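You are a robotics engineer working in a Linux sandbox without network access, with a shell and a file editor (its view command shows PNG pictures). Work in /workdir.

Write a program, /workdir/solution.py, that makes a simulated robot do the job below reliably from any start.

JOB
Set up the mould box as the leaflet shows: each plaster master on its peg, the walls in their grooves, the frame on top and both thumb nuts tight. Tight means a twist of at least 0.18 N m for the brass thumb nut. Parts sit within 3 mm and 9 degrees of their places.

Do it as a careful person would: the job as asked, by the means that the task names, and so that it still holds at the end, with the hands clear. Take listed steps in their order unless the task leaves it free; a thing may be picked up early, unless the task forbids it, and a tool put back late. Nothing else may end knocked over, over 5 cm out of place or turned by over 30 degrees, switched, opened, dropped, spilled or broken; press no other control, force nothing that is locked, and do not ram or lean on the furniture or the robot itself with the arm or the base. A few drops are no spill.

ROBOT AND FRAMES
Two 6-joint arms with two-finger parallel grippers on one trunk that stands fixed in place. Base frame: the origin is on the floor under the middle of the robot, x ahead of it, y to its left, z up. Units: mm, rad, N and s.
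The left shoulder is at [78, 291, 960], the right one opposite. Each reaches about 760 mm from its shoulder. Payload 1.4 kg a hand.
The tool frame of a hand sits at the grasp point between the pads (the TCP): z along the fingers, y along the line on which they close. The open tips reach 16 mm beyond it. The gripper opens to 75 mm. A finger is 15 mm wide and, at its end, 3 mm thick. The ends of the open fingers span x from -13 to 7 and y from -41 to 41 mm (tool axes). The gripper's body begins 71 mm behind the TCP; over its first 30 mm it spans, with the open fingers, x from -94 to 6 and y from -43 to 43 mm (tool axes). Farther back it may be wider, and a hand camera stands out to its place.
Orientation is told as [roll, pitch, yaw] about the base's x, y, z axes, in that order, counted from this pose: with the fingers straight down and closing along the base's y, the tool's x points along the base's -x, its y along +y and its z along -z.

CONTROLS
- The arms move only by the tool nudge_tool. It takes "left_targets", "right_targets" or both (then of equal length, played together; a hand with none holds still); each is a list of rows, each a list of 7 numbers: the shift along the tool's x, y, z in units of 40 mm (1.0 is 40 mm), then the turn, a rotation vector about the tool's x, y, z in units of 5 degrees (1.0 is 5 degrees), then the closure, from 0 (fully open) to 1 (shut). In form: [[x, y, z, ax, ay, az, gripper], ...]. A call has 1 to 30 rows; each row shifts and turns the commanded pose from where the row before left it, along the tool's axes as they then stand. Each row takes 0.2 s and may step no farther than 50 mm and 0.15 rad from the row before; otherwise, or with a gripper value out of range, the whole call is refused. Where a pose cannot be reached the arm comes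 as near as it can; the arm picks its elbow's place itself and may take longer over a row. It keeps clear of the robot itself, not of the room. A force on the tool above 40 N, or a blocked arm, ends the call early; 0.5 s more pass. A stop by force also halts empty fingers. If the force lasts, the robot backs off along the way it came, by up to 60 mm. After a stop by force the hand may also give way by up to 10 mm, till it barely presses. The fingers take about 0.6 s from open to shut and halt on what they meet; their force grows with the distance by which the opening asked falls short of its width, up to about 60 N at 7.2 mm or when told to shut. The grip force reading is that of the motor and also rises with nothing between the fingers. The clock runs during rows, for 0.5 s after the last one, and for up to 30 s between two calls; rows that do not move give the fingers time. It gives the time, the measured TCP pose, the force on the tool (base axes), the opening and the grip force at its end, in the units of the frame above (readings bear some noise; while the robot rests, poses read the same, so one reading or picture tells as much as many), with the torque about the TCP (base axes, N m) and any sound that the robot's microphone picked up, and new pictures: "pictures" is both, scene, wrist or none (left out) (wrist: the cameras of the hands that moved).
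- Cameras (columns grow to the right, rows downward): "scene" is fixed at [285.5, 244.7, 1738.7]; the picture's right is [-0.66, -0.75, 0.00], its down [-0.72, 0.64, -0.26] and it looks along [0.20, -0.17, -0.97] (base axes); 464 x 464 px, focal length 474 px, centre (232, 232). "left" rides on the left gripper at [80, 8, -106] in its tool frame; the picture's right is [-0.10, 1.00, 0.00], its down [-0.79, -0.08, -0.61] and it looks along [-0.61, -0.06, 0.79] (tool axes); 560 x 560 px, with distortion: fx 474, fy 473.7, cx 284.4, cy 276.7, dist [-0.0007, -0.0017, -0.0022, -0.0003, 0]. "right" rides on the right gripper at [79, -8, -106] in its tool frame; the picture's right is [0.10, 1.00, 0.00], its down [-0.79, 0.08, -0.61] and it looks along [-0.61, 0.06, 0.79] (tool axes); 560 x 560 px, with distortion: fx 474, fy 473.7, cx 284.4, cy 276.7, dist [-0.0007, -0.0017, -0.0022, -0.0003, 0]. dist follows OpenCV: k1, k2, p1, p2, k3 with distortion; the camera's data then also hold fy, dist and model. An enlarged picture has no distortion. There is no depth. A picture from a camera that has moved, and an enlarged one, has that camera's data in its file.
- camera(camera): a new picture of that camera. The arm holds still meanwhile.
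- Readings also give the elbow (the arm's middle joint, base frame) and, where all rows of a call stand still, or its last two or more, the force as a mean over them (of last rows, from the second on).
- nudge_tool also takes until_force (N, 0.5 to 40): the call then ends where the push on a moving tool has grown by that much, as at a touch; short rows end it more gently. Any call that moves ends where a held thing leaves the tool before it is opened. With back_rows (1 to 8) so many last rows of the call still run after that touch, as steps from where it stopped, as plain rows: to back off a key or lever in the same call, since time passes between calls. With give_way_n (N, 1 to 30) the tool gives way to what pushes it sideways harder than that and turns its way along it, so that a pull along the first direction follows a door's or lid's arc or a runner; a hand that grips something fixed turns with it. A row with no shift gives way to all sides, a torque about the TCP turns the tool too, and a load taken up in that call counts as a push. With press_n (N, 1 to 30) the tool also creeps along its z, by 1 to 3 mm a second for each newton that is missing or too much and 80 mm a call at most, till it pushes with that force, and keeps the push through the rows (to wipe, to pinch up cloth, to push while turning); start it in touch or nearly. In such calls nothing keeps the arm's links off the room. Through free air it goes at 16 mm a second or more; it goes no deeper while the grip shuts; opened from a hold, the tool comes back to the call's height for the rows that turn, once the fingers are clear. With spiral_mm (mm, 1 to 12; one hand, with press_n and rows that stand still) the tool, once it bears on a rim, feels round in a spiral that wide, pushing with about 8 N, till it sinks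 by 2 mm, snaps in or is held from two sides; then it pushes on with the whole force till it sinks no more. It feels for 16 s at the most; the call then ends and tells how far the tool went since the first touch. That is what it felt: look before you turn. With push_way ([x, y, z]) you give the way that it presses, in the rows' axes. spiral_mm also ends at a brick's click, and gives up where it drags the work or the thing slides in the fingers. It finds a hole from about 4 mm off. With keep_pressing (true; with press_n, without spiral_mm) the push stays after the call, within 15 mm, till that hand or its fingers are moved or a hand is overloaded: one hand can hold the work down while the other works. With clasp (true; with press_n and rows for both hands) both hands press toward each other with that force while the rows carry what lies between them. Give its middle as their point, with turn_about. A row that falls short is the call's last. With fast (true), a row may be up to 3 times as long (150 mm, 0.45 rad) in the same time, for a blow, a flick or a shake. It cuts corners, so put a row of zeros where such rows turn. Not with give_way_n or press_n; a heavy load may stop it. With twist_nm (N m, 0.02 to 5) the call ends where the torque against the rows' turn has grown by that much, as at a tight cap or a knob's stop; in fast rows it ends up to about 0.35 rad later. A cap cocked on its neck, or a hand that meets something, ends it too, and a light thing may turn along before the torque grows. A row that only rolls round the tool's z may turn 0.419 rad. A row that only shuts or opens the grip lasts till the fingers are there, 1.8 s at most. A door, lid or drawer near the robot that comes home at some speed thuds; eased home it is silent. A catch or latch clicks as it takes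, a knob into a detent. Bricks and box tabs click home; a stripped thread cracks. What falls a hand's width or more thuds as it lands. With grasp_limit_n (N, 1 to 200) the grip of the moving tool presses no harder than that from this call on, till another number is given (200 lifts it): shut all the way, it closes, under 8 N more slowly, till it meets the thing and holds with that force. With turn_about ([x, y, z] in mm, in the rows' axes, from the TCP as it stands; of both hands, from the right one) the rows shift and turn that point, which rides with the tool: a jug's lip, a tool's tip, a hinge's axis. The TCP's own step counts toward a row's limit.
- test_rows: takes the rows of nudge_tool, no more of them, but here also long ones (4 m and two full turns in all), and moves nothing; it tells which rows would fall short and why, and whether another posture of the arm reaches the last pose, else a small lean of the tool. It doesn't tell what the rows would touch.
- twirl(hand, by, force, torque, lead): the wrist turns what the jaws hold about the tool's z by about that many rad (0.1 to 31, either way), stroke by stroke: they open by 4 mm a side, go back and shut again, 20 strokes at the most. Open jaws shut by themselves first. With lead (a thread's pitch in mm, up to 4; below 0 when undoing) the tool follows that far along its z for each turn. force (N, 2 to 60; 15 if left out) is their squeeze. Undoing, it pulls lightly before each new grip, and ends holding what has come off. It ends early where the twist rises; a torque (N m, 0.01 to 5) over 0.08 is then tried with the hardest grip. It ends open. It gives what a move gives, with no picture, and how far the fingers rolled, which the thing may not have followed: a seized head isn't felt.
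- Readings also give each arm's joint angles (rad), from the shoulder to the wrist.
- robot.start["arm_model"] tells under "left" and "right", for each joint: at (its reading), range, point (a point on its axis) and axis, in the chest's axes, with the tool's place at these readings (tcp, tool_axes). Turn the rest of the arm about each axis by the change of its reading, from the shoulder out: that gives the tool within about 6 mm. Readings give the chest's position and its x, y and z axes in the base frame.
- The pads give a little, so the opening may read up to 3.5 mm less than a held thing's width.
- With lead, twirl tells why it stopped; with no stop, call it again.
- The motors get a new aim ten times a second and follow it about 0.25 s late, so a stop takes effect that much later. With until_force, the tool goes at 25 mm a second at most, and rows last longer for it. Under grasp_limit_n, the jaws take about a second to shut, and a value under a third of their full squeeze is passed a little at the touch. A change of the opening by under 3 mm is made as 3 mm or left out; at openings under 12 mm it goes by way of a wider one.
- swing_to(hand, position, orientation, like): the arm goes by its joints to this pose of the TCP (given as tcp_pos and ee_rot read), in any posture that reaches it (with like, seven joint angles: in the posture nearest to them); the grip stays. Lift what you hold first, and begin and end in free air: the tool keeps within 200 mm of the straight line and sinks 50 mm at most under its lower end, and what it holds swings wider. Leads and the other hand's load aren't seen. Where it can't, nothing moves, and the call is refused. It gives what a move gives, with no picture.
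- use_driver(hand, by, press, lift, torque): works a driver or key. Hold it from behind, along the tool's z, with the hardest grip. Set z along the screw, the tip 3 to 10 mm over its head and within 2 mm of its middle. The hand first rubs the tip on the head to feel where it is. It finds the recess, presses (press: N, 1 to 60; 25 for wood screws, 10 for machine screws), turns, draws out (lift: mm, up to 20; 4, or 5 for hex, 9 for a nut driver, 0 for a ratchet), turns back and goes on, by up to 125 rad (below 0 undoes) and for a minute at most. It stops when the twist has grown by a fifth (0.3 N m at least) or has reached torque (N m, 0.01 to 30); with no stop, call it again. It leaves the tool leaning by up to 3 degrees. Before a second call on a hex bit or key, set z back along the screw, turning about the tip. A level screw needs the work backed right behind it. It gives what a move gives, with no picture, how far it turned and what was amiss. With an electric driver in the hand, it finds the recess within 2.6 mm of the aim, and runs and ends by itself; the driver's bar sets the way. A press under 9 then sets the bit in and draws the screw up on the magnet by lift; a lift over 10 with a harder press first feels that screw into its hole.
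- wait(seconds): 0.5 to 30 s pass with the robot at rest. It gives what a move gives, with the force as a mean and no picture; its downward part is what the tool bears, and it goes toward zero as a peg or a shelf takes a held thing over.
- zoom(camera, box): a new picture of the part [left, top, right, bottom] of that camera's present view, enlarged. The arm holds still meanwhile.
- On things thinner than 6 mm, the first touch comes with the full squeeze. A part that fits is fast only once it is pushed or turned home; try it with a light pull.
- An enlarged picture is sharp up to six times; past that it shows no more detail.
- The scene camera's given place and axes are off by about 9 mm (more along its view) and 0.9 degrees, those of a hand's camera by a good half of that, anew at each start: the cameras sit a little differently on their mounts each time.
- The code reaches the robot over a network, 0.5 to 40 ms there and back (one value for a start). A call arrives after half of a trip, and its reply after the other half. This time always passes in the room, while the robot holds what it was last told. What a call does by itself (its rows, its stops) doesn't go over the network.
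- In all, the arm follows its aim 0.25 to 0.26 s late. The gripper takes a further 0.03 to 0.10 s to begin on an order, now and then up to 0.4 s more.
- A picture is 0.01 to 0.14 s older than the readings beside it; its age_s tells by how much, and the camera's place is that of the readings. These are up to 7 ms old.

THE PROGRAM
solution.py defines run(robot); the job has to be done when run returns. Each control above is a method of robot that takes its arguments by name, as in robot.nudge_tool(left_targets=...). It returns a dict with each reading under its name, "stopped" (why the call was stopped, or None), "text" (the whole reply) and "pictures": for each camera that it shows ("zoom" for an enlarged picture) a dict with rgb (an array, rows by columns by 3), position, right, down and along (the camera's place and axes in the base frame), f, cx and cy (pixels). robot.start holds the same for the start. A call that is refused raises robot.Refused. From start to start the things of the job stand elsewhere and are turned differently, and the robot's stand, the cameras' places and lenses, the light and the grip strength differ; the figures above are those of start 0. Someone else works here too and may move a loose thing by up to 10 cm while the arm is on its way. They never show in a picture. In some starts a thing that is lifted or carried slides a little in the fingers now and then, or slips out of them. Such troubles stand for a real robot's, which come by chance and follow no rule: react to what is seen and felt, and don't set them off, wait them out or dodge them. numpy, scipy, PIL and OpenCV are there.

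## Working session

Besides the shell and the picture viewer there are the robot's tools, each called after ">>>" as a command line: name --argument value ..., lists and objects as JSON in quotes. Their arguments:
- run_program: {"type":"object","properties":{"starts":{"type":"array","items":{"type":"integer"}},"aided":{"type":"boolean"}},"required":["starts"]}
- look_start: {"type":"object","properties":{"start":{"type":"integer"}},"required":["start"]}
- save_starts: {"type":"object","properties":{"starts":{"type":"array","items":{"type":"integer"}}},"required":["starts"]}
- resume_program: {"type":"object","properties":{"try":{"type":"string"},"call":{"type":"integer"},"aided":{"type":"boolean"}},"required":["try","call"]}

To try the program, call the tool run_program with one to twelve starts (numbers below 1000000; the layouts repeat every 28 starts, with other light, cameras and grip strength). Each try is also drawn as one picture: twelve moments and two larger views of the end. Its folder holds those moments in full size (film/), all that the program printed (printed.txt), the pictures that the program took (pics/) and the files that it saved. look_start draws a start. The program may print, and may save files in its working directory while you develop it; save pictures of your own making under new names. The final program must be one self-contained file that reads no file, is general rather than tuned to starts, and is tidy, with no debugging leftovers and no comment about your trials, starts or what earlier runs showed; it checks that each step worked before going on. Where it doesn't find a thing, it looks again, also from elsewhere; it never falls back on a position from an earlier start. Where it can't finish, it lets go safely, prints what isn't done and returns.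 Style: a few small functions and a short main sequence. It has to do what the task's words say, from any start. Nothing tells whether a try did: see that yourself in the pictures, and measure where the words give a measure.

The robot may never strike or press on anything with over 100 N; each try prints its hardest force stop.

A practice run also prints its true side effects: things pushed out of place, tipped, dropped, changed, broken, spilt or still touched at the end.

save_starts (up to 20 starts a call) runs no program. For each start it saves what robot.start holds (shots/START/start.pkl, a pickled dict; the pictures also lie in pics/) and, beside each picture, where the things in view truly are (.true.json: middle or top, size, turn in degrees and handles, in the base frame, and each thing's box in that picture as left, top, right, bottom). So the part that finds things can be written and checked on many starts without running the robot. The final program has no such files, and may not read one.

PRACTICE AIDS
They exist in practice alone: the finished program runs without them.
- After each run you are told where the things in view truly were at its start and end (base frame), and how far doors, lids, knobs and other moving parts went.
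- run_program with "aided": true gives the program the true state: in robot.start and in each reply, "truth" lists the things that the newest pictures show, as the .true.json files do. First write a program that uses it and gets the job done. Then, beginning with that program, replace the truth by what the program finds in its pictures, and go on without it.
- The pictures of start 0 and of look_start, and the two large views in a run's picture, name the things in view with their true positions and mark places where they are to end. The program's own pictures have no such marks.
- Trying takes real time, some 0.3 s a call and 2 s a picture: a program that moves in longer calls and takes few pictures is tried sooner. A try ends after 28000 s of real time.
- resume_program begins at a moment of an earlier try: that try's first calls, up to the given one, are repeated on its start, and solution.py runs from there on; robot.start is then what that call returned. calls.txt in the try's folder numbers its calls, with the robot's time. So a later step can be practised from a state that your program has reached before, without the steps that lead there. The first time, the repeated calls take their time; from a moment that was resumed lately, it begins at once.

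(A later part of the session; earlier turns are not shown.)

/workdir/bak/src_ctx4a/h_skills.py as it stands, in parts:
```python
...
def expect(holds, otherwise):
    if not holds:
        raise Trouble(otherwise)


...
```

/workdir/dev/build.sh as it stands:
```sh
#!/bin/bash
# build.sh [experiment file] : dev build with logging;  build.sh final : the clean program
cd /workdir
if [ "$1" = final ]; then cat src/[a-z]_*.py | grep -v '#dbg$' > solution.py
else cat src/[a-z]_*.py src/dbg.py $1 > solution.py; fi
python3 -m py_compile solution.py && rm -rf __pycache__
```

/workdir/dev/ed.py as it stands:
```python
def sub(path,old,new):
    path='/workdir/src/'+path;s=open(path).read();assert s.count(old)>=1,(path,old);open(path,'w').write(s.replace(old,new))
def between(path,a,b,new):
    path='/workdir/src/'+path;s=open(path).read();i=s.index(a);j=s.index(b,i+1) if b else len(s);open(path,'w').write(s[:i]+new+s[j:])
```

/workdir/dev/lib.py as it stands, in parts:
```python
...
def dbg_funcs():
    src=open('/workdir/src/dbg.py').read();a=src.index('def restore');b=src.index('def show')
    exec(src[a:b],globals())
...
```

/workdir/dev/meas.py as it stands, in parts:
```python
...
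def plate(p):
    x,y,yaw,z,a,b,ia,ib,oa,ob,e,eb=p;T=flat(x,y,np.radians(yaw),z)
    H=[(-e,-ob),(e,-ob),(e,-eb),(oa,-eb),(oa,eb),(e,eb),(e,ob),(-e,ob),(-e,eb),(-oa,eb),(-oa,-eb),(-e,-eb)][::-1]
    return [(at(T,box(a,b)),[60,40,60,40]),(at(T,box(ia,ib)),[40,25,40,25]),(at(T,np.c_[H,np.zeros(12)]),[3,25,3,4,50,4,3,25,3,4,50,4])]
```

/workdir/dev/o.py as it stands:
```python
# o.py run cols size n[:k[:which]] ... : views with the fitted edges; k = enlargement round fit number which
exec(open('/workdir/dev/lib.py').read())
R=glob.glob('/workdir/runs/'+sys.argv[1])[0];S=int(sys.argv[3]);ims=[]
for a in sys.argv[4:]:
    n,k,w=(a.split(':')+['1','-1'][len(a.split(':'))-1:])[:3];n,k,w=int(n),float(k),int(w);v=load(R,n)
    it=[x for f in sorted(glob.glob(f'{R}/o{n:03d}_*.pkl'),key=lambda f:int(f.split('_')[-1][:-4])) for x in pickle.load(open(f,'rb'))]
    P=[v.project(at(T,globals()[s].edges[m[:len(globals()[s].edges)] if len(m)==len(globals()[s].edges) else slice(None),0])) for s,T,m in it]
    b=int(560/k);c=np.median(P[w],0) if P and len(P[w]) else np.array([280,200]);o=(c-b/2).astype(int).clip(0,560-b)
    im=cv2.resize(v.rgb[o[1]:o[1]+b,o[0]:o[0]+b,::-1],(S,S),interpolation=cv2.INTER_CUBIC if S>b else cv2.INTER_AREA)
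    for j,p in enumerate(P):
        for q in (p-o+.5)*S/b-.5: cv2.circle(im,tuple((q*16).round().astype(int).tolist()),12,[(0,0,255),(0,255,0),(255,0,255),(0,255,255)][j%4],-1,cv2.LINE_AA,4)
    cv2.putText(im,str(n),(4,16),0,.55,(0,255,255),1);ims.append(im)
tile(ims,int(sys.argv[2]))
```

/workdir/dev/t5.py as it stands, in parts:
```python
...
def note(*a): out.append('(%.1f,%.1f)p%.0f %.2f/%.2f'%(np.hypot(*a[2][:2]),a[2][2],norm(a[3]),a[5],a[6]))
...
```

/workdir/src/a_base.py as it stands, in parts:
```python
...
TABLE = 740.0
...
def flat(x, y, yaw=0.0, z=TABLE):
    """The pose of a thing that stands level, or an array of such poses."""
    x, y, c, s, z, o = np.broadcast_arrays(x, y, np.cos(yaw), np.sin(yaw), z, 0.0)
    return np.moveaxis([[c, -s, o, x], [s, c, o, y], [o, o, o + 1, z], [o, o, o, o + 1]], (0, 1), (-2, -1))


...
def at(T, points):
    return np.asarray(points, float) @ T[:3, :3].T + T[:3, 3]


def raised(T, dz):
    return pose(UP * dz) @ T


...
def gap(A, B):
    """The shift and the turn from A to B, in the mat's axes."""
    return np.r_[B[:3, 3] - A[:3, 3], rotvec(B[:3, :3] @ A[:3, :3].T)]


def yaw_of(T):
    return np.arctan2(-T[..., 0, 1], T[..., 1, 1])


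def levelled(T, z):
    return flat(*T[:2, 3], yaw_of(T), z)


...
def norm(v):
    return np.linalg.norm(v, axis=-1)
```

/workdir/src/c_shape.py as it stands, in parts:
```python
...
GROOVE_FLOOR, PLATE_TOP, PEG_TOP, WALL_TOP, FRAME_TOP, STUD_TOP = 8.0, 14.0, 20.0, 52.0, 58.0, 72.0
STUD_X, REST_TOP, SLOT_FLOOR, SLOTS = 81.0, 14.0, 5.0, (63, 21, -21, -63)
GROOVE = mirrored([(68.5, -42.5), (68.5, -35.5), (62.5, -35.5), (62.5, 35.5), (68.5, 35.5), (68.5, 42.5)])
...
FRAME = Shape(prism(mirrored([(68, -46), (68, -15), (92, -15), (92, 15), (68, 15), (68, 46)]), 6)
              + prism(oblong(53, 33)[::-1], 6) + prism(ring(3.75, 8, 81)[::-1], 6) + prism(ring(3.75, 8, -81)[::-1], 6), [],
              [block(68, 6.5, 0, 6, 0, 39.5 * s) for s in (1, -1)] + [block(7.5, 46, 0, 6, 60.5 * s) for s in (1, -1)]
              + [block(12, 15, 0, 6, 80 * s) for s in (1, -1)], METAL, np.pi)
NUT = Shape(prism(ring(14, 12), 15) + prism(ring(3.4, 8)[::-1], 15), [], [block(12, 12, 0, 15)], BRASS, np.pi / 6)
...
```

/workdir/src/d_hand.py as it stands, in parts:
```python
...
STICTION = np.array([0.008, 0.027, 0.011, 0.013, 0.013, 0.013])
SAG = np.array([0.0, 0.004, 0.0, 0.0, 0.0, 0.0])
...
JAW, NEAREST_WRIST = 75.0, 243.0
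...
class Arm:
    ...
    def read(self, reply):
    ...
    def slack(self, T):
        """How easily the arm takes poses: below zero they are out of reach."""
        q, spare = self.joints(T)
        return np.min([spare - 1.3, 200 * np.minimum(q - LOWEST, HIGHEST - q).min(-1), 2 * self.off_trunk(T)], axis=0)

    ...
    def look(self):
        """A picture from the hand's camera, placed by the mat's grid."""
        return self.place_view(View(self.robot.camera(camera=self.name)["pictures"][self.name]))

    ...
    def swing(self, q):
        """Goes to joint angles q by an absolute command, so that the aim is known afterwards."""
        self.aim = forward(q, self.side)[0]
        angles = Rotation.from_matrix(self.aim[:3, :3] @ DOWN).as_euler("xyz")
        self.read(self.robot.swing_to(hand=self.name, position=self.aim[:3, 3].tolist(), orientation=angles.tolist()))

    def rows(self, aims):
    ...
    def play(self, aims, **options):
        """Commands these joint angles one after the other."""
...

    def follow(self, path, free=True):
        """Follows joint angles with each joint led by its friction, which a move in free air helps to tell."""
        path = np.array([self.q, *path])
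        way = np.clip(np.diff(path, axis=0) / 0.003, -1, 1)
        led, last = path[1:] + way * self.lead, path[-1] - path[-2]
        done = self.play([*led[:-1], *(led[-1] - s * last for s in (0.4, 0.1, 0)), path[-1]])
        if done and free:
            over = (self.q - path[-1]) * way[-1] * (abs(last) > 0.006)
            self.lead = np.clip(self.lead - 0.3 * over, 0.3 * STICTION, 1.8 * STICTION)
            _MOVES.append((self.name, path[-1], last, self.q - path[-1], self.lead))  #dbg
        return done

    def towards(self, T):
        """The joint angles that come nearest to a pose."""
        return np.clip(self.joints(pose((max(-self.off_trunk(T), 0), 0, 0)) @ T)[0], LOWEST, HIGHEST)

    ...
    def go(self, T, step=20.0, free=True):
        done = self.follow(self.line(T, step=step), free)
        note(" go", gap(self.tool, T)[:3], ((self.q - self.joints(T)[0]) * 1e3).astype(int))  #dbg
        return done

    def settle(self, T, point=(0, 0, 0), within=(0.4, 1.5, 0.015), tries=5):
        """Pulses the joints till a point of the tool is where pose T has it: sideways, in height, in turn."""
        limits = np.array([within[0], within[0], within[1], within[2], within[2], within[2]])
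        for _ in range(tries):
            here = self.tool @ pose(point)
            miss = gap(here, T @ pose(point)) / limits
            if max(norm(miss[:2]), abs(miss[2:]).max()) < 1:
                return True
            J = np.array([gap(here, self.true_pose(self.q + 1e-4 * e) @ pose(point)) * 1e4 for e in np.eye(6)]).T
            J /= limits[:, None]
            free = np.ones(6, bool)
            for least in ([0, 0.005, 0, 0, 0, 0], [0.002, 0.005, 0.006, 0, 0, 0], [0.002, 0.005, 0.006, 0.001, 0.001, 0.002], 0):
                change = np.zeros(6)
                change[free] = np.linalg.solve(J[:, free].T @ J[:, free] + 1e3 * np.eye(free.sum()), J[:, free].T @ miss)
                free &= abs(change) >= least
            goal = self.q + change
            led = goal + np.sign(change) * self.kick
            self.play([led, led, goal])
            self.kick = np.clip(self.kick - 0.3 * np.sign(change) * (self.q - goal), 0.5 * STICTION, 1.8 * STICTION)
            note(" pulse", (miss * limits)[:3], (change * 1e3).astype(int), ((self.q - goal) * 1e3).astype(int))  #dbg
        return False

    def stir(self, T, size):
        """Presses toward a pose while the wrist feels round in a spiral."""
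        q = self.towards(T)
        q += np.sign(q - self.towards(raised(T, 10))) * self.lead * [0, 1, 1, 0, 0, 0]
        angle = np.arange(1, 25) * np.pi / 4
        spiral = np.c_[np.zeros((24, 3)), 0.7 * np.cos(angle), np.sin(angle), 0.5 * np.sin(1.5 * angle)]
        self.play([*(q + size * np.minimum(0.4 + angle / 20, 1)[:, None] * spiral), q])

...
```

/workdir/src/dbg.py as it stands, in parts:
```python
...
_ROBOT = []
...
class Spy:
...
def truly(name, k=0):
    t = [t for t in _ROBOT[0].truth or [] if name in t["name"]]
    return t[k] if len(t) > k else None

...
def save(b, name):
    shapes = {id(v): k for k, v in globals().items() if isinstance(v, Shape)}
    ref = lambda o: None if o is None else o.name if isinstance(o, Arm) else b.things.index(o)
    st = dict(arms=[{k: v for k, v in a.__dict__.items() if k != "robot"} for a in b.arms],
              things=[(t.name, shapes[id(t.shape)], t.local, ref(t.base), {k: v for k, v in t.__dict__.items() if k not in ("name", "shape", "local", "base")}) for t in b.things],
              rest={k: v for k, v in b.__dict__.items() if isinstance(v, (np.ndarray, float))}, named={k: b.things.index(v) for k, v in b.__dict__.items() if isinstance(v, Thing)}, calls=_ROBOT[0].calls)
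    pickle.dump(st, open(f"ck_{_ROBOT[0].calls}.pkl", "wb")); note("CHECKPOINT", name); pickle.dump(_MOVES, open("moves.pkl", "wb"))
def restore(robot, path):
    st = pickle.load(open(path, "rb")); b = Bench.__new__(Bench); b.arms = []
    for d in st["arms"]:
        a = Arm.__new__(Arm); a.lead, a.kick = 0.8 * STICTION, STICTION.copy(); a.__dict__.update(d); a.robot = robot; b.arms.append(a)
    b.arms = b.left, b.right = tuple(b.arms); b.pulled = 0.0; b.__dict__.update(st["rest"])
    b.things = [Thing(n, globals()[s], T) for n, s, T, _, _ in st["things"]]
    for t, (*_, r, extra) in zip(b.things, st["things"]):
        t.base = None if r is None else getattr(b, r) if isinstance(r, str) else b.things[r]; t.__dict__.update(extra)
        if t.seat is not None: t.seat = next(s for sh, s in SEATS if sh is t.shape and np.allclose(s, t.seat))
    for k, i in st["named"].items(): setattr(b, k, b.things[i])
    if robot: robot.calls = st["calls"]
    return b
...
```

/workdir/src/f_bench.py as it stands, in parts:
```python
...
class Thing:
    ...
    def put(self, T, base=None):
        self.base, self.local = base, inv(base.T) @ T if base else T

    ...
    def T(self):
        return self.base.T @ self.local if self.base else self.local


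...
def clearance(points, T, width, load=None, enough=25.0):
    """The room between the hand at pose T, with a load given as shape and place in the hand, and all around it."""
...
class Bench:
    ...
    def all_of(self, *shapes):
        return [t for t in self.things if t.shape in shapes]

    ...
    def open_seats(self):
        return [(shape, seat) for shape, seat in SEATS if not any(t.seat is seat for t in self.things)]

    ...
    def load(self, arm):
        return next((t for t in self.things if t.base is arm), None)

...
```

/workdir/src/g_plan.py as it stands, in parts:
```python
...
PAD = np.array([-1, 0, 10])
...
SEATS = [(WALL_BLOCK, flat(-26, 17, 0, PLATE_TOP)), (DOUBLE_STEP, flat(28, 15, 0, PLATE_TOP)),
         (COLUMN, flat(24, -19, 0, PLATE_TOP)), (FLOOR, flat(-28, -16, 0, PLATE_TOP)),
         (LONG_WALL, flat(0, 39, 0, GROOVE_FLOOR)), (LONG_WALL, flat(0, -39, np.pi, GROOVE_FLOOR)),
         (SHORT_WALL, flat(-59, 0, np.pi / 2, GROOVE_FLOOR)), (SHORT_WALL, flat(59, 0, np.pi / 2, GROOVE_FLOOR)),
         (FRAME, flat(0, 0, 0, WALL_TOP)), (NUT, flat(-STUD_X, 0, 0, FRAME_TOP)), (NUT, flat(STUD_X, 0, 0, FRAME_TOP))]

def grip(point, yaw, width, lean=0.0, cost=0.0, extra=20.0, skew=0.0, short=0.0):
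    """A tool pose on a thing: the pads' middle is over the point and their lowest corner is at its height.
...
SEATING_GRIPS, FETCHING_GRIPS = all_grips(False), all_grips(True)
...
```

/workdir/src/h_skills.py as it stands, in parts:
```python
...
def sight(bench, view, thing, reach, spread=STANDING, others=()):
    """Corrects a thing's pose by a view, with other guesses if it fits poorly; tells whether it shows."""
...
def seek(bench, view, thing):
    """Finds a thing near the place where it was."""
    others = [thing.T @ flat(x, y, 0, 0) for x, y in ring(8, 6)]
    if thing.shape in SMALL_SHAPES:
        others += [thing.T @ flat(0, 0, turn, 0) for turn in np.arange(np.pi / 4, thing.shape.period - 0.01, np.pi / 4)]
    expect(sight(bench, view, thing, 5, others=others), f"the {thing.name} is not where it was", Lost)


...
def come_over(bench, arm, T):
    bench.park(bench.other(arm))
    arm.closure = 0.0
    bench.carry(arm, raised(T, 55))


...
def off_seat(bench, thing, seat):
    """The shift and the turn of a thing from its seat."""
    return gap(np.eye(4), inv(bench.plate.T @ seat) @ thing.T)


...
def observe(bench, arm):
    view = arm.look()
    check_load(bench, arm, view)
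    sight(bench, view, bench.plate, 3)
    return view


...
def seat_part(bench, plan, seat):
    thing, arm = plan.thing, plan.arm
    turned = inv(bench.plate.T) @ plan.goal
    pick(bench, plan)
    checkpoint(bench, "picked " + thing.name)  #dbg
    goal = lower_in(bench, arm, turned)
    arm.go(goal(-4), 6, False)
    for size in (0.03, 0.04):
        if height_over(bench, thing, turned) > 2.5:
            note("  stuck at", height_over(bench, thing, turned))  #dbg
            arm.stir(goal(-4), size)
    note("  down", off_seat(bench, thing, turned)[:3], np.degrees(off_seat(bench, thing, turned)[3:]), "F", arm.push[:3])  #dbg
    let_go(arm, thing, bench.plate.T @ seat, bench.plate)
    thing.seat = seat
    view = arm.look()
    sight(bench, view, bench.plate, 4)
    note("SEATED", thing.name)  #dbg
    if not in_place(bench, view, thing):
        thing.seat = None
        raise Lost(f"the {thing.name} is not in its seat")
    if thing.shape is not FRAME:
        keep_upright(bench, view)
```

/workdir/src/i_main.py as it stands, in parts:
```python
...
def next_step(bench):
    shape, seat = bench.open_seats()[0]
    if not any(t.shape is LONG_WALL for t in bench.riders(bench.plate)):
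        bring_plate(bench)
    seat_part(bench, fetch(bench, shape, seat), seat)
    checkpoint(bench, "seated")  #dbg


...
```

```bash
cd /workdir && python3 - <<'E'
exec(open('/workdir/dev/ed.py').read())
sub('d_hand.py','''            self.kick = np.clip(self.kick - 0.3 * np.sign(change) * (self.q - goal), 0.5 * STICTION, 1.8 * STICTION)
''','''            short = np.sign(change) * (goal - self.q)
            self.kick = np.clip(self.kick + short * np.where(short > 0.8 * abs(change), 0.7, 0.3), 0.5 * STICTION, MOST_STICTION)
''')
sub('d_hand.py','0.3 * STICTION, 1.8 * STICTION)','0.3 * STICTION, MOST_STICTION)')
sub('d_hand.py','SAG = ','MOST_STICTION = np.array([0.028, 0.05, 0.028, 0.028, 0.028, 0.028])\nSAG = ')
E
cat > dev/e17.py <<'E'
def nutline(b,arm,thing,turned,tag):
    t=min([t for t in _ROBOT[0].truth if 'nut' in t['name']],key=lambda t:-t['centre'][2]);p=truly('plate')
    note(tag,'nut',t['centre'],t['yaw'],'tilt',t['tilt'],t['foot_top_z'],'plate',p and (p['centre'],p['yaw']),'tool',gap(b.plate.T@turned,arm.tool)[:3],'q5',arm.q[5],'F',arm.push[:3],'Mz %.2f'%arm.push[5],'t',_ROBOT[0].t)
def run(robot):
    robot=Spy(robot);b=restore(robot,'/workdir/runs/027_start13/ck_411.pkl')
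    arm=b.left;thing=b.load(arm);seat=b.open_seats()[0][1]
    turned=seat@flat(0,0,yaw_of(inv(b.plate.T@seat)@thing.T),0)
    goal=lambda h: raised(b.plate.T@turned,h)@inv(thing.local)
    arm.settle(goal(14+3), thing.local[:3, 3], (0.5, 1.3, 0.01), 5)
    note("before", off_seat(b,thing,turned)[:3], np.degrees(off_seat(b,thing,turned)[3:]), arm.push)
    for h in (9,4,0):
        arm.go(goal(h),3,False)
        v=observe(b,arm); nutline(b,arm,thing,turned,'h%d'%h)
        if off_seat(b,thing,turned)[2]>h+3:
            arm.stir(goal(h),0.03); v=observe(b,arm); nutline(b,arm,thing,turned,'stirred')
    save(b,'pressed')
    arm.play([arm.q]); save(b,'eased')
    for k in range(2):
        r=robot.twirl(hand=arm.name,by=12.6,lead=1.0,torque=0.25); arm.read(r)
        v=arm.look(); nutline(b,arm,thing,turned,'twirled')
E
dev/build.sh dev/e17.py
```

```text
(no output)
```

>>> resume_program --try "027_start13" --call 411 --aided true

```text
start 13: the program ran to its end; ended at 698 s after 18 calls; force stops 0; side effects: mo nut0 is still touched; mo frame is still touched; picture: runs/028_start13/film.png
truly, at the start (base frame, mm): grooved mould plate middle [344.0, 193.0, 776.0], turned -101.0 degrees; wall block master middle [497.0, 468.0, 749.0], turned -3.0 degrees; double step master middle [448.0, 499.0, 751.0], turned -179.0 degrees; fluted column master middle [704.0, -1.0, 752.0], turned -129.0 degrees; floor square master middle [620.0, 165.0, 746.0], turned 171.0 degrees; long mould wall middle [597.0, 382.0, 767.0], turned -83.0 degrees; short mould wall middle [514.0, 372.0, 767.0], turned -83.0 degrees; long mould wall middle [555.0, 377.0, 767.0], turned -83.0 degrees; short mould wall middle [472.0, 367.0, 767.0], turned -83.0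 degrees; clamping frame middle [515.0, -75.0, 757.0], turned -85.0 degrees; brass thumb nut middle [474.0, 105.0, 747.0], turned -148.0 degrees; brass thumb nut middle [539.0, 206.0, 747.0], turned 151.0 degrees; ribbed parts rest middle [515.0, -75.0, 747.0], turned -85.0 degrees; slotted parts holder middle [535.0, 374.0, 749.0], turned -83.0 degrees; door middle [-150.0, 772.0, 999.0], turned to 0.0 degrees (shut 0.0, open 100.0)
truly, at the end (base frame, mm): grooved mould plate middle [347.0, 101.0, 776.0], turned -56.0 degrees; wall block master middle [346.0, 133.0, 763.0], turned -56.0 degrees; fluted column master middle [345.0, 71.0, 766.0], turned -157.0 degrees; floor square master middle [318.0, 116.0, 760.0], turned -56.0 degrees; long mould wall middle [315.0, 80.0, 770.0], turned 125.0 degrees; long mould wall middle [379.0, 124.0, 770.0], turned -56.0 degrees; clamping frame middle [347.0, 103.0, 795.0], turned -56.0 degrees; brass thumb nut middle [302.0, 168.0, 811.0], turned 36.0 degrees; brass thumb nut middle [539.0, 206.0, 747.0], turned 151.0 degrees; slotted parts holder middle [523.0, 378.0, 749.0], turned -82.0 degrees; ribbed parts rest middle [515.0, -75.0, 747.0], turned -85.0 degrees
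truly, parts that move: door turns from 0 (shut) to 100 (open) degrees: 0 at the start, 0 to 0 on the way, 0 at the end
```

```bash
cd /workdir && cat runs/028_start13/log.txt | grep -v -E "load|sight" | cut -c1-250
```

```text
412  pulse (-1,-2.1,2.4) (7,-8,0,5,0,7) (-5,-3,0,-6,0,-1)
413  pulse (-2.3,-0.7,-0.4) (6,0,0,6,1,2) (-6,0,1,-3,0,-2)
414  pulse (-1,-1.6,0) (6,0,0,0,0,1) (-3,0,0,0,0,0)
415  pulse (-0.4,-0.8,0.3) (2,0,0,0,-1,0) (-2,0,0,1,0,-3)
416  pulse (0,-0.8,0.1) (2,0,0,0,0,5) (0,0,0,0,0,3)
416 before (0.2,0,16.8) (-0.3,-0.1,0.3) (0.8,-2,0,0,0.1,0.1)
417  go (0.5,-0.7,2.4) (-1,3,7,-10,0,-2)
418  VIEW 0  (-0.2,-1,-0.2)
418 h9 nut [294.0, 160.0, 811.0] -158.0 tilt 0 [804.0, 819.0] plate ([344.0, 96.0, 776.0], -52.0) tool (-0.3,-0.1,28.3) q5 1.07 F (0.2,-2.9,-2.5) Mz 0.03 t 634.0
419  go (-0.1,0.2,-1.1) (-3,-2,0,1,-6,-3)
420  VIEW 1  (-0.6,0,0.3)
420 h4 nut [294.0, 160.0, 811.0] -158.0 tilt 0 [804.0, 819.0] plate ([344.0, 96.0, 776.0], -52.0) tool (-0.3,0,28.3) q5 1.07 F (0.8,-2.8,2.3) Mz 0.03 t 635.9
421  go (0.4,0.3,-5.7) (-2,-14,-6,20,-7,-4)
422  VIEW 2  (-0.2,0.1,0.2)
422 h0 nut [294.0, 160.0, 811.0] -158.0 tilt 0 [804.0, 819.0] plate ([344.0, 96.0, 776.0], -52.0) tool (-0.3,0,28.3) q5 1.07 F (-0.3,-0.9,3.4) Mz 0.09 t 638.0
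424  VIEW 3  (0.3,-0.1,0.4)
424 stirred nut [294.0, 160.0, 811.0] -158.0 tilt 0 [804.0, 819.0] plate ([344.0, 96.0, 776.0], -52.0) tool (-0.2,0.1,28.2) q5 1.06 F (-1.8,0,8.6) Mz 0.02 t 643.9
424 CHECKPOINT pressed
425 CHECKPOINT eased
426 TEXT twirl ['fingers rolled: 2.967', 'strokes: 2', 'stopped: the grip shut on nothing']
427  VIEW 4 NOGRID (0,0,0)
427 twirled nut [302.0, 168.0, 811.0] 36.0 tilt 0 [803.0, 818.0] plate ([347.0, 101.0, 776.0], -56.0) tool (9.3,-2.9,0.7) q5 -1.87 F (-1.6,1,3.9) Mz -0.04 t 695.6
428 TEXT twirl ['fingers rolled: 0.0', 'strokes: 0', 'stopped: the jaws are shut, and hold nothing']
429  VIEW 5  (-1.1,2.7,-1.5)
429 twirled nut [302.0, 168.0, 811.0] 36.0 tilt 0 [803.0, 818.0] plate ([347.0, 101.0, 776.0], -56.0) tool (8.2,-0.1,-0.8) q5 -1.87 F (0.2,0.7,3) Mz 0.02 t 697.8
```

```bash
cd /workdir && cat > dev/nutlog.py <<'E'
def nutline(b,arm,thing,turned,tag):
    t=min([t for t in _ROBOT[0].truth if 'nut' in t['name']],key=lambda t:norm(np.subtract(t['centre'],at(b.plate.T@turned,[0,0,7]))));p=truly('plate')
    note(tag,'nut',t['centre'],t['yaw'],'tilt',t['tilt'],t['foot_top_z'],'plate',p and (p['centre'][:2],p['yaw']),'tool',gap(b.plate.T@turned,arm.tool)[:3],'q5',arm.q[5],'F',arm.push[:3],'Mz %.2f'%arm.push[5],'t',_ROBOT[0].t)
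E
cat dev/nutlog.py > dev/e17.py; cat >> dev/e17.py <<'E'
def run(robot):
    robot=Spy(robot);b=restore(robot,'/workdir/runs/028_start13/ck_425.pkl')
    arm=b.left;nut=b.load(arm);seat=b.open_seats()[0][1]
    g=SEATING_GRIPS[NUT][0]
    nut.put(levelled(b.plate.T@seat,TABLE+FRAME_TOP+6),b.plate)
    def tool(yaw,dz=0): return flat(*nut.T[:2,3],yaw,nut.T[2,3]+dz)@g.T
    yaws=np.arange(-3.1,3.1,0.1); ok=np.array([arm.slack(tool(y)) for y in yaws])>4
    hi,lo=yaws[ok].max(),yaws[ok].min(); note('range',lo,hi,'now',yaw_of(arm.tool))
    first=yaw_of(arm.tool)
    for k in range(14):
        ys=np.linspace(first,lo,int((first-lo)/0.14)+2)[1:]
        path=[arm.towards(tool(y,-3)) for y in ys]
        for part in (path[:len(path)//2],path[len(path)//2:]):
            path_=np.array([arm.q,*part]); way=np.clip(np.diff(path_,axis=0)/0.003,-1,1)
            r=robot.nudge_tool(left_targets=arm.rows(path_[1:]+way*arm.lead),twist_nm=0.1); arm.read(r)
            note(' part',gap(b.plate.T@seat,arm.tool)[:3],'F',arm.push[:3],'Mz %.2f'%arm.push[5],r['stopped'])
            if r['stopped']: break
        if r['stopped']:
            v=arm.look(); nutline(b,arm,nut,seat,'stopped'); save(b,'stopped'); return
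        arm.play([arm.q]); arm.grip(48)
        nut.put(raised(nut.T,-(first-lo)/2/np.pi),b.plate)
        arm.follow([arm.towards(tool(y)) for y in np.linspace(lo,hi,int((hi-lo)/0.14)+2)[1:]])
        first=hi
        v=arm.look(); sight(b,v,nut,3,(3,3,0.3,0,0,0.2)); nutline(b,arm,nut,seat,'back')
        arm.settle(tool(hi),PAD,(1.0,1.5,0.03),3)
        arm.grip(0,grasp_limit_n=10); save(b,'gripped')
E
dev/build.sh dev/e17.py
```

```text
(no output)
```

>>> resume_program --try "028_start13" --call 425 --aided true

```text
start 13: the program ran to its end; ended at 933 s after 122 calls; force stops 0; side effects: none; picture: runs/029_start13/film.png
truly, at the start (base frame, mm): grooved mould plate middle [344.0, 193.0, 776.0], turned -101.0 degrees; wall block master middle [497.0, 468.0, 749.0], turned -3.0 degrees; double step master middle [448.0, 499.0, 751.0], turned -179.0 degrees; fluted column master middle [704.0, -1.0, 752.0], turned -129.0 degrees; floor square master middle [620.0, 165.0, 746.0], turned 171.0 degrees; long mould wall middle [597.0, 382.0, 767.0], turned -83.0 degrees; short mould wall middle [514.0, 372.0, 767.0], turned -83.0 degrees; long mould wall middle [555.0, 377.0, 767.0], turned -83.0 degrees; short mould wall middle [472.0, 367.0, 767.0], turned -83.0 degrees; clamping frame middle [515.0, -75.0, 757.0], turned -85.0 degrees; brass thumb nut middle [474.0, 105.0, 747.0], turned -148.0 degrees; brass thumb nut middle [539.0, 206.0, 747.0], turned 151.0 degrees; ribbed parts rest middle [515.0, -75.0, 747.0], turned -85.0 degrees; slotted parts holder middle [535.0, 374.0, 749.0], turned -83.0 degrees; door middle [-150.0, 772.0, 999.0], turned to 0.0 degrees (shut 0.0, open 100.0)
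truly, at the end (base frame, mm): grooved mould plate middle [332.0, 105.0, 776.0], turned -54.0 degrees; wall block master middle [330.0, 136.0, 763.0], turned -54.0 degrees; double step master middle [361.0, 91.0, 765.0], turned -54.0 degrees; fluted column master middle [330.0, 75.0, 766.0], turned -155.0 degrees; floor square master middle [303.0, 119.0, 760.0], turned -54.0 degrees; long mould wall middle [300.0, 82.0, 770.0], turned 126.0 degrees; short mould wall middle [297.0, 153.0, 770.0], turned -144.0 degrees; long mould wall middle [363.0, 128.0, 770.0], turned -54.0 degrees; short mould wall middle [367.0, 57.0, 770.0], turned -144.0 degrees; clamping frame middle [332.0, 105.0, 803.0], turned -54.0 degrees; brass thumb nut middle [284.0, 171.0, 805.0], turned -109.0 degrees; brass thumb nut middle [539.0, 206.0, 747.0], turned 151.0 degrees; slotted parts holder middle [523.0, 378.0, 749.0], turned -82.0 degrees; ribbed parts rest middle [515.0, -75.0, 747.0], turned -85.0 degrees
truly, parts that move: door turns from 0 (shut) to 100 (open) degrees: 0 at the start, 0 to 0 on the way, 0 at the end
```

```bash
cd /workdir && cat runs/029_start13/log.txt | grep -v -E "pulse|CHECK|grip 48" | cut -c1-200
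```

```text
425 range -2.6 1.6 now 0.67
426  part (0.2,-2.8,29) F (5.3,-4.2,0) Mz 0.06 None
427  part (0.6,-1.9,28.5) F (1.5,-5.3,0.4) Mz 0.08 None
432  VIEW 0  (0.2,1.3,-0.4)
432  sight thumb nut (-0.5,0.2,0) (0,0,-6.3) s 0.76 T[-0.5,1.4,0.0 y-14 t0]
432 back nut [294.0, 160.0, 811.0] 16.0 tilt 0 [803.0, 818.0] plate ([344.0, 96.0], -52.0) tool (1.4,2.3,28.6) q5 1.97 F (-0.5,-0.2,1.2) Mz -0.05 t 663.6
435  grip 0 -> 25.9 12.4
436  part (-0.8,-0.5,26.3) F (-4.9,3.3,2) Mz 0.07 None
437  part (2.1,0.4,26.5) F (0.3,-4.1,0.1) Mz 0.13 None
442  VIEW 1  (0.1,-0.1,0.1)
442  sight thumb nut (0.6,1.1,0) (0,0,-0.5) s 0.73 T[0.1,1.5,0.4 y15 t0]
442 back nut [294.0, 161.0, 810.0] 137.0 tilt 0 [803.0, 818.0] plate ([344.0, 97.0], -52.0) tool (1,-0.6,29.3) q5 1.98 F (1.2,-1.3,0.9) Mz 0.00 t 689.1
446  grip 0 -> 25.9 10.0
447  part (0.3,0.2,24.6) F (-4.1,2.7,1.7) Mz 0.06 None
448  part (2.9,2.6,24.6) F (3.4,-4.7,-0.5) Mz 0.12 None
453  VIEW 2  (0,0,0)
453  sight thumb nut (2,2.9,0) (0,0,0.7) s 0.75 T[0.1,1.4,-0.2 y-15 t0]
453 back nut [296.0, 164.0, 810.0] -103.0 tilt 0 [802.0, 817.0] plate ([345.0, 99.0], -53.0) tool (1.4,0.7,28.2) q5 1.98 F (-2.2,-0.6,-0.8) Mz 0.00 t 715.4
457  grip 0 -> 25.9 10.7
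458  part (2.5,3.2,25.4) F (-4.8,3.6,-0.4) Mz 0.08 None
459  part (4.2,5.1,25.1) F (1.1,-5.4,0.1) Mz 0.08 None
464  VIEW 3  (0,-0.1,-0.2)
464  sight thumb nut (1,2,0.1) (0,0,-0.4) s 0.75 T[0.2,1.4,0.2 y-15 t0]
464 back nut [297.0, 166.0, 809.0] 17.0 tilt 0 [801.0, 816.0] plate ([345.0, 101.0], -54.0) tool (3.3,3.9,26.4) q5 1.96 F (2.1,-3.4,-0.3) Mz 0.04 t 741.9
468  grip 0 -> 25.9 10.8
469  part (2.6,5.4,25.4) F (-3.1,2.3,1.4) Mz 0.07 None
470  part (5.8,7,25.2) F (0.5,-5.5,2.2) Mz 0.11 None
475  VIEW 4  (-0.1,-0.1,0.1)
475  sight thumb nut (0.9,1.5,0) (0,0,0.4) s 0.77 T[0.1,0.9,0.5 y-14 t0]
475 back nut [298.0, 168.0, 808.0] 137.0 tilt 0 [801.0, 816.0] plate ([345.0, 102.0], -55.0) tool (3.7,6.3,26.8) q5 1.95 F (1.7,-1.2,-0.9) Mz -0.01 t 767.1
479  grip 0 -> 25.9 10.5
480  part (3.7,8.4,24.7) F (-3.8,4.1,0.4) Mz 0.12 None
481  part (6.1,10.6,24.3) F (1.5,-5.7,0.4) Mz 0.08 None
486  VIEW 5  (-0.4,-0.2,-0.1)
486  sight thumb nut (0.7,0.7,0) (0,0,-0.5) s 0.27 T[-0.2,-1.4,-0.1 y-15 t0]
486 back nut [299.0, 171.0, 808.0] -103.0 tilt 0 [800.0, 815.0] plate ([345.0, 104.0], -56.0) tool (3.8,7.9,24.7) q5 1.94 F (0.2,-2,-0.9) Mz 0.02 t 792.8
490  grip 0 -> 25.9 11.3
491  part (-0.9,11.3,24.5) F (-4.5,4.4,0.7) Mz 0.11 None
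492  part (6.9,10.3,24.3) F (0.8,-6.4,0.1) Mz 0.10 None
497  VIEW 6  (0.1,0.3,-0.3)
497  sight thumb nut (-2,1.3,0) (0,0,-0.1) s 0.75 T[-0.9,1.2,0.2 y-15 t0]
497 back nut [297.0, 169.0, 807.0] 17.0 tilt 0 [799.0, 814.0] plate ([343.0, 103.0], -55.0) tool (2,7.1,24.6) q5 1.95 F (2.7,-3.4,-1.5) Mz -0.03 t 818.3
501  grip 0 -> 25.7 13.2
502  part (1.8,7.9,25.3) F (-1.1,2.9,0) Mz 0.09 None
503  part (4.8,10.4,24.8) F (1.6,-6.3,1.7) Mz 0.10 None
508  VIEW 7  (-0.2,-0.1,-0.1)
508  sight thumb nut (1.4,1.9,0) (0,0,-0.4) s 0.78 T[-0.5,1.1,0.6 y-15 t0]
508 back nut [298.0, 171.0, 806.0] 137.0 tilt 0 [799.0, 814.0] plate ([344.0, 104.0], -56.0) tool (1.8,8.2,24.3) q5 1.95 F (4.9,-3.5,-1.9) Mz -0.02 t 844.3
512  grip 0 -> 25.9 11.1
513  part (0.1,12,23.5) F (-4.4,4,-0.2) Mz 0.07 None
514  part (4.8,13.1,23.5) F (0.9,-5.6,0.9) Mz 0.10 None
519  VIEW 8  (0.3,-0.1,0.5)
519  sight thumb nut (-1.3,2.2,0) (0,0,0.6) s 0.78 T[-0.8,1.3,-0.1 y-14 t0]
519 back nut [297.0, 173.0, 806.0] -103.0 tilt 0 [798.0, 813.0] plate ([342.0, 106.0], -56.0) tool (3,8.9,25.3) q5 1.94 F (3.1,-2.6,-1.3) Mz -0.03 t 868.2
523  grip 0 -> 25.9 10.0
524  part (2.1,12.9,25) F (-4,4.5,2) Mz 0.09 None
525  part (4.2,14.5,24.5) F (1.3,-5.4,2) Mz 0.15 None
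530  VIEW 9  (0.3,-0.2,-0.4)
530  sight thumb nut (1,2.1,0) (0,0,1.2) s 0.76 T[0.2,0.4,0.3 y15 t0]
530 back nut [297.0, 176.0, 805.0] 19.0 tilt 0 [797.0, 812.0] plate ([342.0, 108.0], -57.0) tool (1.5,13.5,24.3) q5 1.93 F (1,-1.2,-1.3) Mz 0.02 t 895.5
534  grip 0 -> 25.9 9.9
535  part (0.5,15.1,23.8) F (-3.7,2.9,0.2) Mz 0.13 None
536  part (6.5,18.7,22.8) F (3.3,-4.4,0.1) Mz 0.11 None
541  VIEW 10  (-0.1,-0.3,0.2)
541  sight thumb nut (-1.3,2.1,0) (0,0,-9.1) s 0.72 T[-0.1,0.5,-0.3 y-11 t0]
541 back nut [296.0, 178.0, 805.0] -114.0 tilt 0 [797.0, 812.0] plate ([340.0, 109.0], -57.0) tool (1.5,14.6,24.8) q5 1.92 F (2.5,-2.3,-0.8) Mz -0.02 t 922.6
545  grip 0 -> 26.4 12.7
546 TEXT nudge_tool ['stopped in row 12 (left hand): the held thing left the tool; the commanded pose is now the measured one']
546  part (8.7,15.3,25.1) F (0.1,1.3,0.2) Mz -0.04 stopped in row 12 (left hand): the held thing left the tool; the commanded pose is now the measured one
547  VIEW 11  (0.2,0.7,-0.3)
547 stopped nut [284.0, 171.0, 805.0] -109.0 tilt 0 [797.0, 812.0] plate ([332.0, 105.0], -54.0) tool (8.9,16,24.7) q5 0.66 F (0.1,1.3,0.2) Mz -0.04 t 932.9
```

```bash
cd /workdir && python3 - <<'E'
import pickle
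for n in range(6,12):
    d=pickle.load(open(f'runs/029_start13/v{n:03d}.pkl','rb'))
    print(n,[(t['name'][:8],t['centre'],t['tilt'],t['foot_top_z']) for t in d['truth'] if 'frame' in t['name'] or 'nut' in t['name']][:2])
E
python3 dev/o.py 029_start13 3 420 5 9 11
```

```text
6 [('clamping', [344.0, 103.0, 795.0], 0, [792.0, 798.0]), ('brass th', [297.0, 169.0, 807.0], 0, [799.0, 814.0])]
7 [('clamping', [344.0, 105.0, 795.0], 0, [792.0, 798.0]), ('brass th', [298.0, 171.0, 806.0], 0, [799.0, 814.0])]
8 [('clamping', [343.0, 106.0, 795.0], 0, [792.0, 798.0]), ('brass th', [297.0, 173.0, 806.0], 0, [798.0, 813.0])]
9 [('clamping', [341.0, 108.0, 800.0], 5, [790.0, 811.0]), ('brass th', [297.0, 176.0, 805.0], 0, [797.0, 812.0])]
10 [('clamping', [339.0, 109.0, 804.0], 7, [789.0, 819.0]), ('brass th', [296.0, 178.0, 805.0], 0, [797.0, 812.0])]
11 [('clamping', [332.0, 105.0, 803.0], 7, [789.0, 818.0]), ('brass th', [284.0, 171.0, 805.0], 0, [797.0, 812.0])]
```

View /workdir/v/a.png

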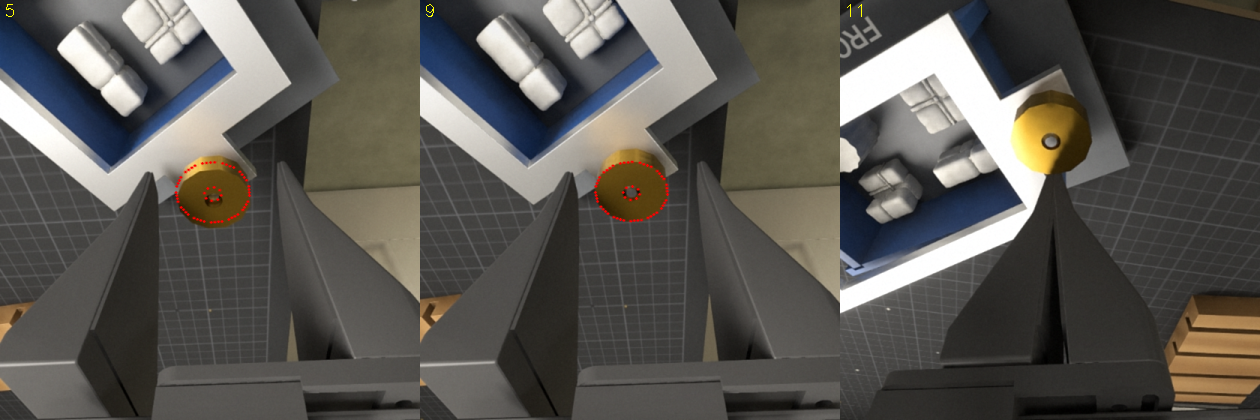

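```bash
cd /workdir && python3 - <<'E'
exec(open('/workdir/dev/ed.py').read())
sub('c_shape.py','STUD_X, REST_TOP,','STUD_X, THREAD, REST_TOP,')
sub('c_shape.py','= 81.0, 14.0, 5.0,','= 81.0, 6.0, 14.0, 5.0,')
sub('g_plan.py','(FRAME, flat(0, 0, 0, WALL_TOP)), (NUT, flat(-STUD_X, 0, 0, FRAME_TOP)), (NUT, flat(STUD_X, 0, 0, FRAME_TOP))]','(FRAME, flat(0, 0, 0, WALL_TOP)), *[(NUT, flat(x, 0, 0, FRAME_TOP + THREAD)) for x in (-STUD_X, STUD_X)]]')
sub('h_skills.py','if thing.shape is not FRAME:','if bench.frame.seat is None:')
sub('d_hand.py','''    def follow(self, path, free=True):
        """Follows joint angles with each joint led by its friction, which a move in free air helps to tell."""
        path = np.array([self.q, *path])
        way = np.clip(np.diff(path, axis=0) / 0.003, -1, 1)
''','''    def turn(self, path, twist):
        """Follows joint angles till the twist on the tool has grown by so much; tells whether it has."""
        way = np.clip(np.diff([self.q, *path], axis=0) / 0.001, -1, 1)
        for k in range(0, len(path), 28):
            rows = self.rows((path + way * self.lead)[k:k + 28])
            reply = self.robot.nudge_tool(**{f"{self.name}_targets": rows[:30]}, twist_nm=twist)
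            self.read(reply)
            if reply["stopped"]:
                return True
        return False

    def follow(self, path, free=True):
        """Follows joint angles with each joint led by its friction, which a move in free air helps to tell."""
        path = np.array([self.q, *path])
        way = np.clip(np.diff(path, axis=0) / 0.003, -1, 1)
''')
open('/workdir/src/h_znuts.py','w').write('''

# ---------------------------------------------------------------- the thumb nuts

def on_nut(nut, yaw, dz=0.0):
    return flat(*nut.T[:2, 3], yaw, nut.T[2, 3] + dz) @ SEATING_GRIPS[NUT][0].T


def widest_stroke(bench, arm, nut):
    """The yaws at which an arm's widest clockwise stroke on a nut begins and ends."""
    yaws, points = np.arange(4.0, -4.0, -0.1), bench.points(nut)
    free = [arm.slack(on_nut(nut, yaw)) > 5 and clearance(points, on_nut(nut, yaw, 3), 50) > 6 for yaw in yaws]
    runs = [[yaw for yaw, _ in run] for ok, run in itertools.groupby(zip(yaws, free), lambda o: o[1]) if ok]
    run = max(runs, key=len, default=[0])
    return run[0], run[-1]


def round_nut(arm, nut, start, end, step, dz=0.0):
    return np.array([arm.towards(on_nut(nut, yaw, dz)) for yaw in np.linspace(start, end, int(abs(end - start) / step) + 2)[1:]])


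def take_nut(bench, arm, nut, yaw):
    """Shuts the fingers on a nut that they stand round."""
    view = arm.look()
    seek(bench, view, nut)
    nutline(bench, arm, nut, nut.seat, "NUT")  #dbg
    arm.settle(on_nut(nut, yaw), PAD, (1.0, 1.3, 0.03), 4)
    arm.grip(0, grasp_limit_n=50)
    expect(abs(arm.width - 26.5) < 3, "the fingers missed a thumb nut")


def come_to_nut(bench, nut):
    strokes = {arm: widest_stroke(bench, arm, nut) for arm in bench.arms}
    arm = max(strokes, key=lambda a: np.ptp(strokes[a]))
    first, last = strokes[arm]
    note("NUT", arm.name, first, last)  #dbg
    come_over(bench, arm, on_nut(nut, first))
    seek(bench, arm.look(), bench.plate)
    arm.closure = 1 - 50 / JAW
    arm.go(on_nut(nut, first, 16))
    arm.go(on_nut(nut, first), 6)
    return arm, first, last


def run_down(bench, nut, angle):
    arm, first, last = come_to_nut(bench, nut)
    while True:
        take_nut(bench, arm, nut, first)
        start = yaw_of(arm.tool)
        stopped = arm.turn(round_nut(arm, nut, first, max(last, first - angle), 0.12, -10), 0.12)
        turned = (start - yaw_of(arm.tool) + 0.5) % (2 * np.pi) - 0.5
        note("  NUT turned", turned, "F", arm.push[:3], "Mz %.2f" % arm.push[5])  #dbg
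        angle -= turned
        nut.put(raised(nut.T, -turned / 2 / np.pi), bench.plate)
        arm.swing(arm.q - SAG) if stopped else arm.play([arm.q])
        arm.grip(50)
        if stopped or angle < 0.2:
            break
        arm.follow(round_nut(arm, nut, first - turned, first, 0.12))
    arm.go(raised(arm.tool, 40), 14)
''')
E
cat dev/nutlog.py > dev/e17.py; cat >> dev/e17.py <<'E'
def run(robot):
    robot=Spy(robot);b=restore(robot,'/workdir/runs/023_start13/ck_388.pkl') if 0 else None
E
python3 - <<'E'
s=open('/workdir/src/dbg.py').read()
s=s.replace("t.seat = next(s for sh, s in SEATS if sh is t.shape and np.allclose(s, t.seat))","t.seat = next(s for sh, s in SEATS if sh is t.shape and np.allclose(s[:2], t.seat[:2]))")
s+=open('/workdir/dev/nutlog.py').read().replace("    t=min(","    if not _ROBOT[0].truth: return\n    t=min(")
open('/workdir/src/dbg.py','w').write(s)
E
cat > dev/e17.py <<'E'
def run(robot):
    robot=Spy(robot);b=restore(robot,'/workdir/runs/023_start13/ck_388.pkl')
    next_step(b);next_step(b)
    for nut in b.all_of(NUT):
        run_down(b,nut,5.5*2*np.pi); save(b,'run down')
E
dev/build.sh dev/e17.py
```

```text
(no output)
```

>>> resume_program --try "023_start13" --call 388 --aided true

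```text
start 13: the program ran to its end; ended at 1184 s after 283 calls; force stops 0; side effects: none; picture: runs/030_start13/film.png
truly, at the start (base frame, mm): grooved mould plate middle [344.0, 193.0, 776.0], turned -101.0 degrees; wall block master middle [497.0, 468.0, 749.0], turned -3.0 degrees; double step master middle [448.0, 499.0, 751.0], turned -179.0 degrees; fluted column master middle [704.0, -1.0, 752.0], turned -129.0 degrees; floor square master middle [620.0, 165.0, 746.0], turned 171.0 degrees; long mould wall middle [597.0, 382.0, 767.0], turned -83.0 degrees; short mould wall middle [514.0, 372.0, 767.0], turned -83.0 degrees; long mould wall middle [555.0, 377.0, 767.0], turned -83.0 degrees; short mould wall middle [472.0, 367.0, 767.0], turned -83.0 degrees; clamping frame middle [515.0, -75.0, 757.0], turned -85.0 degrees; brass thumb nut middle [474.0, 105.0, 747.0], turned -148.0 degrees; brass thumb nut middle [539.0, 206.0, 747.0], turned 151.0 degrees; ribbed parts rest middle [515.0, -75.0, 747.0], turned -85.0 degrees; slotted parts holder middle [535.0, 374.0, 749.0], turned -83.0 degrees; door middle [-150.0, 772.0, 999.0], turned to 0.0 degrees (shut 0.0, open 100.0)
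truly, at the end (base frame, mm): grooved mould plate middle [353.0, 84.0, 776.0], turned -46.0 degrees; wall block master middle [347.0, 115.0, 763.0], turned -47.0 degrees; double step master middle [383.0, 74.0, 765.0], turned -47.0 degrees; fluted column master middle [355.0, 54.0, 766.0], turned -147.0 degrees; floor square master middle [322.0, 93.0, 760.0], turned -47.0 degrees; long mould wall middle [324.0, 58.0, 770.0], turned 134.0 degrees; short mould wall middle [313.0, 128.0, 770.0], turned -136.0 degrees; long mould wall middle [381.0, 112.0, 770.0], turned -47.0 degrees; short mould wall middle [394.0, 42.0, 770.0], turned -136.0 degrees; clamping frame middle [353.0, 85.0, 795.0], turned -46.0 degrees; brass thumb nut middle [409.0, 26.0, 806.0], turned -69.0 degrees; ribbed parts rest middle [515.0, -75.0, 747.0], turned -85.0 degrees; slotted parts holder middle [523.0, 378.0, 749.0], turned -82.0 degrees; leaflet middle [769.0, 275.0, 873.0], turned -85.0 degrees
truly, parts that move: door turns from 0 (shut) to 100 (open) degrees: 0 at the start, 0 to 0 on the way, 0 at the end
```

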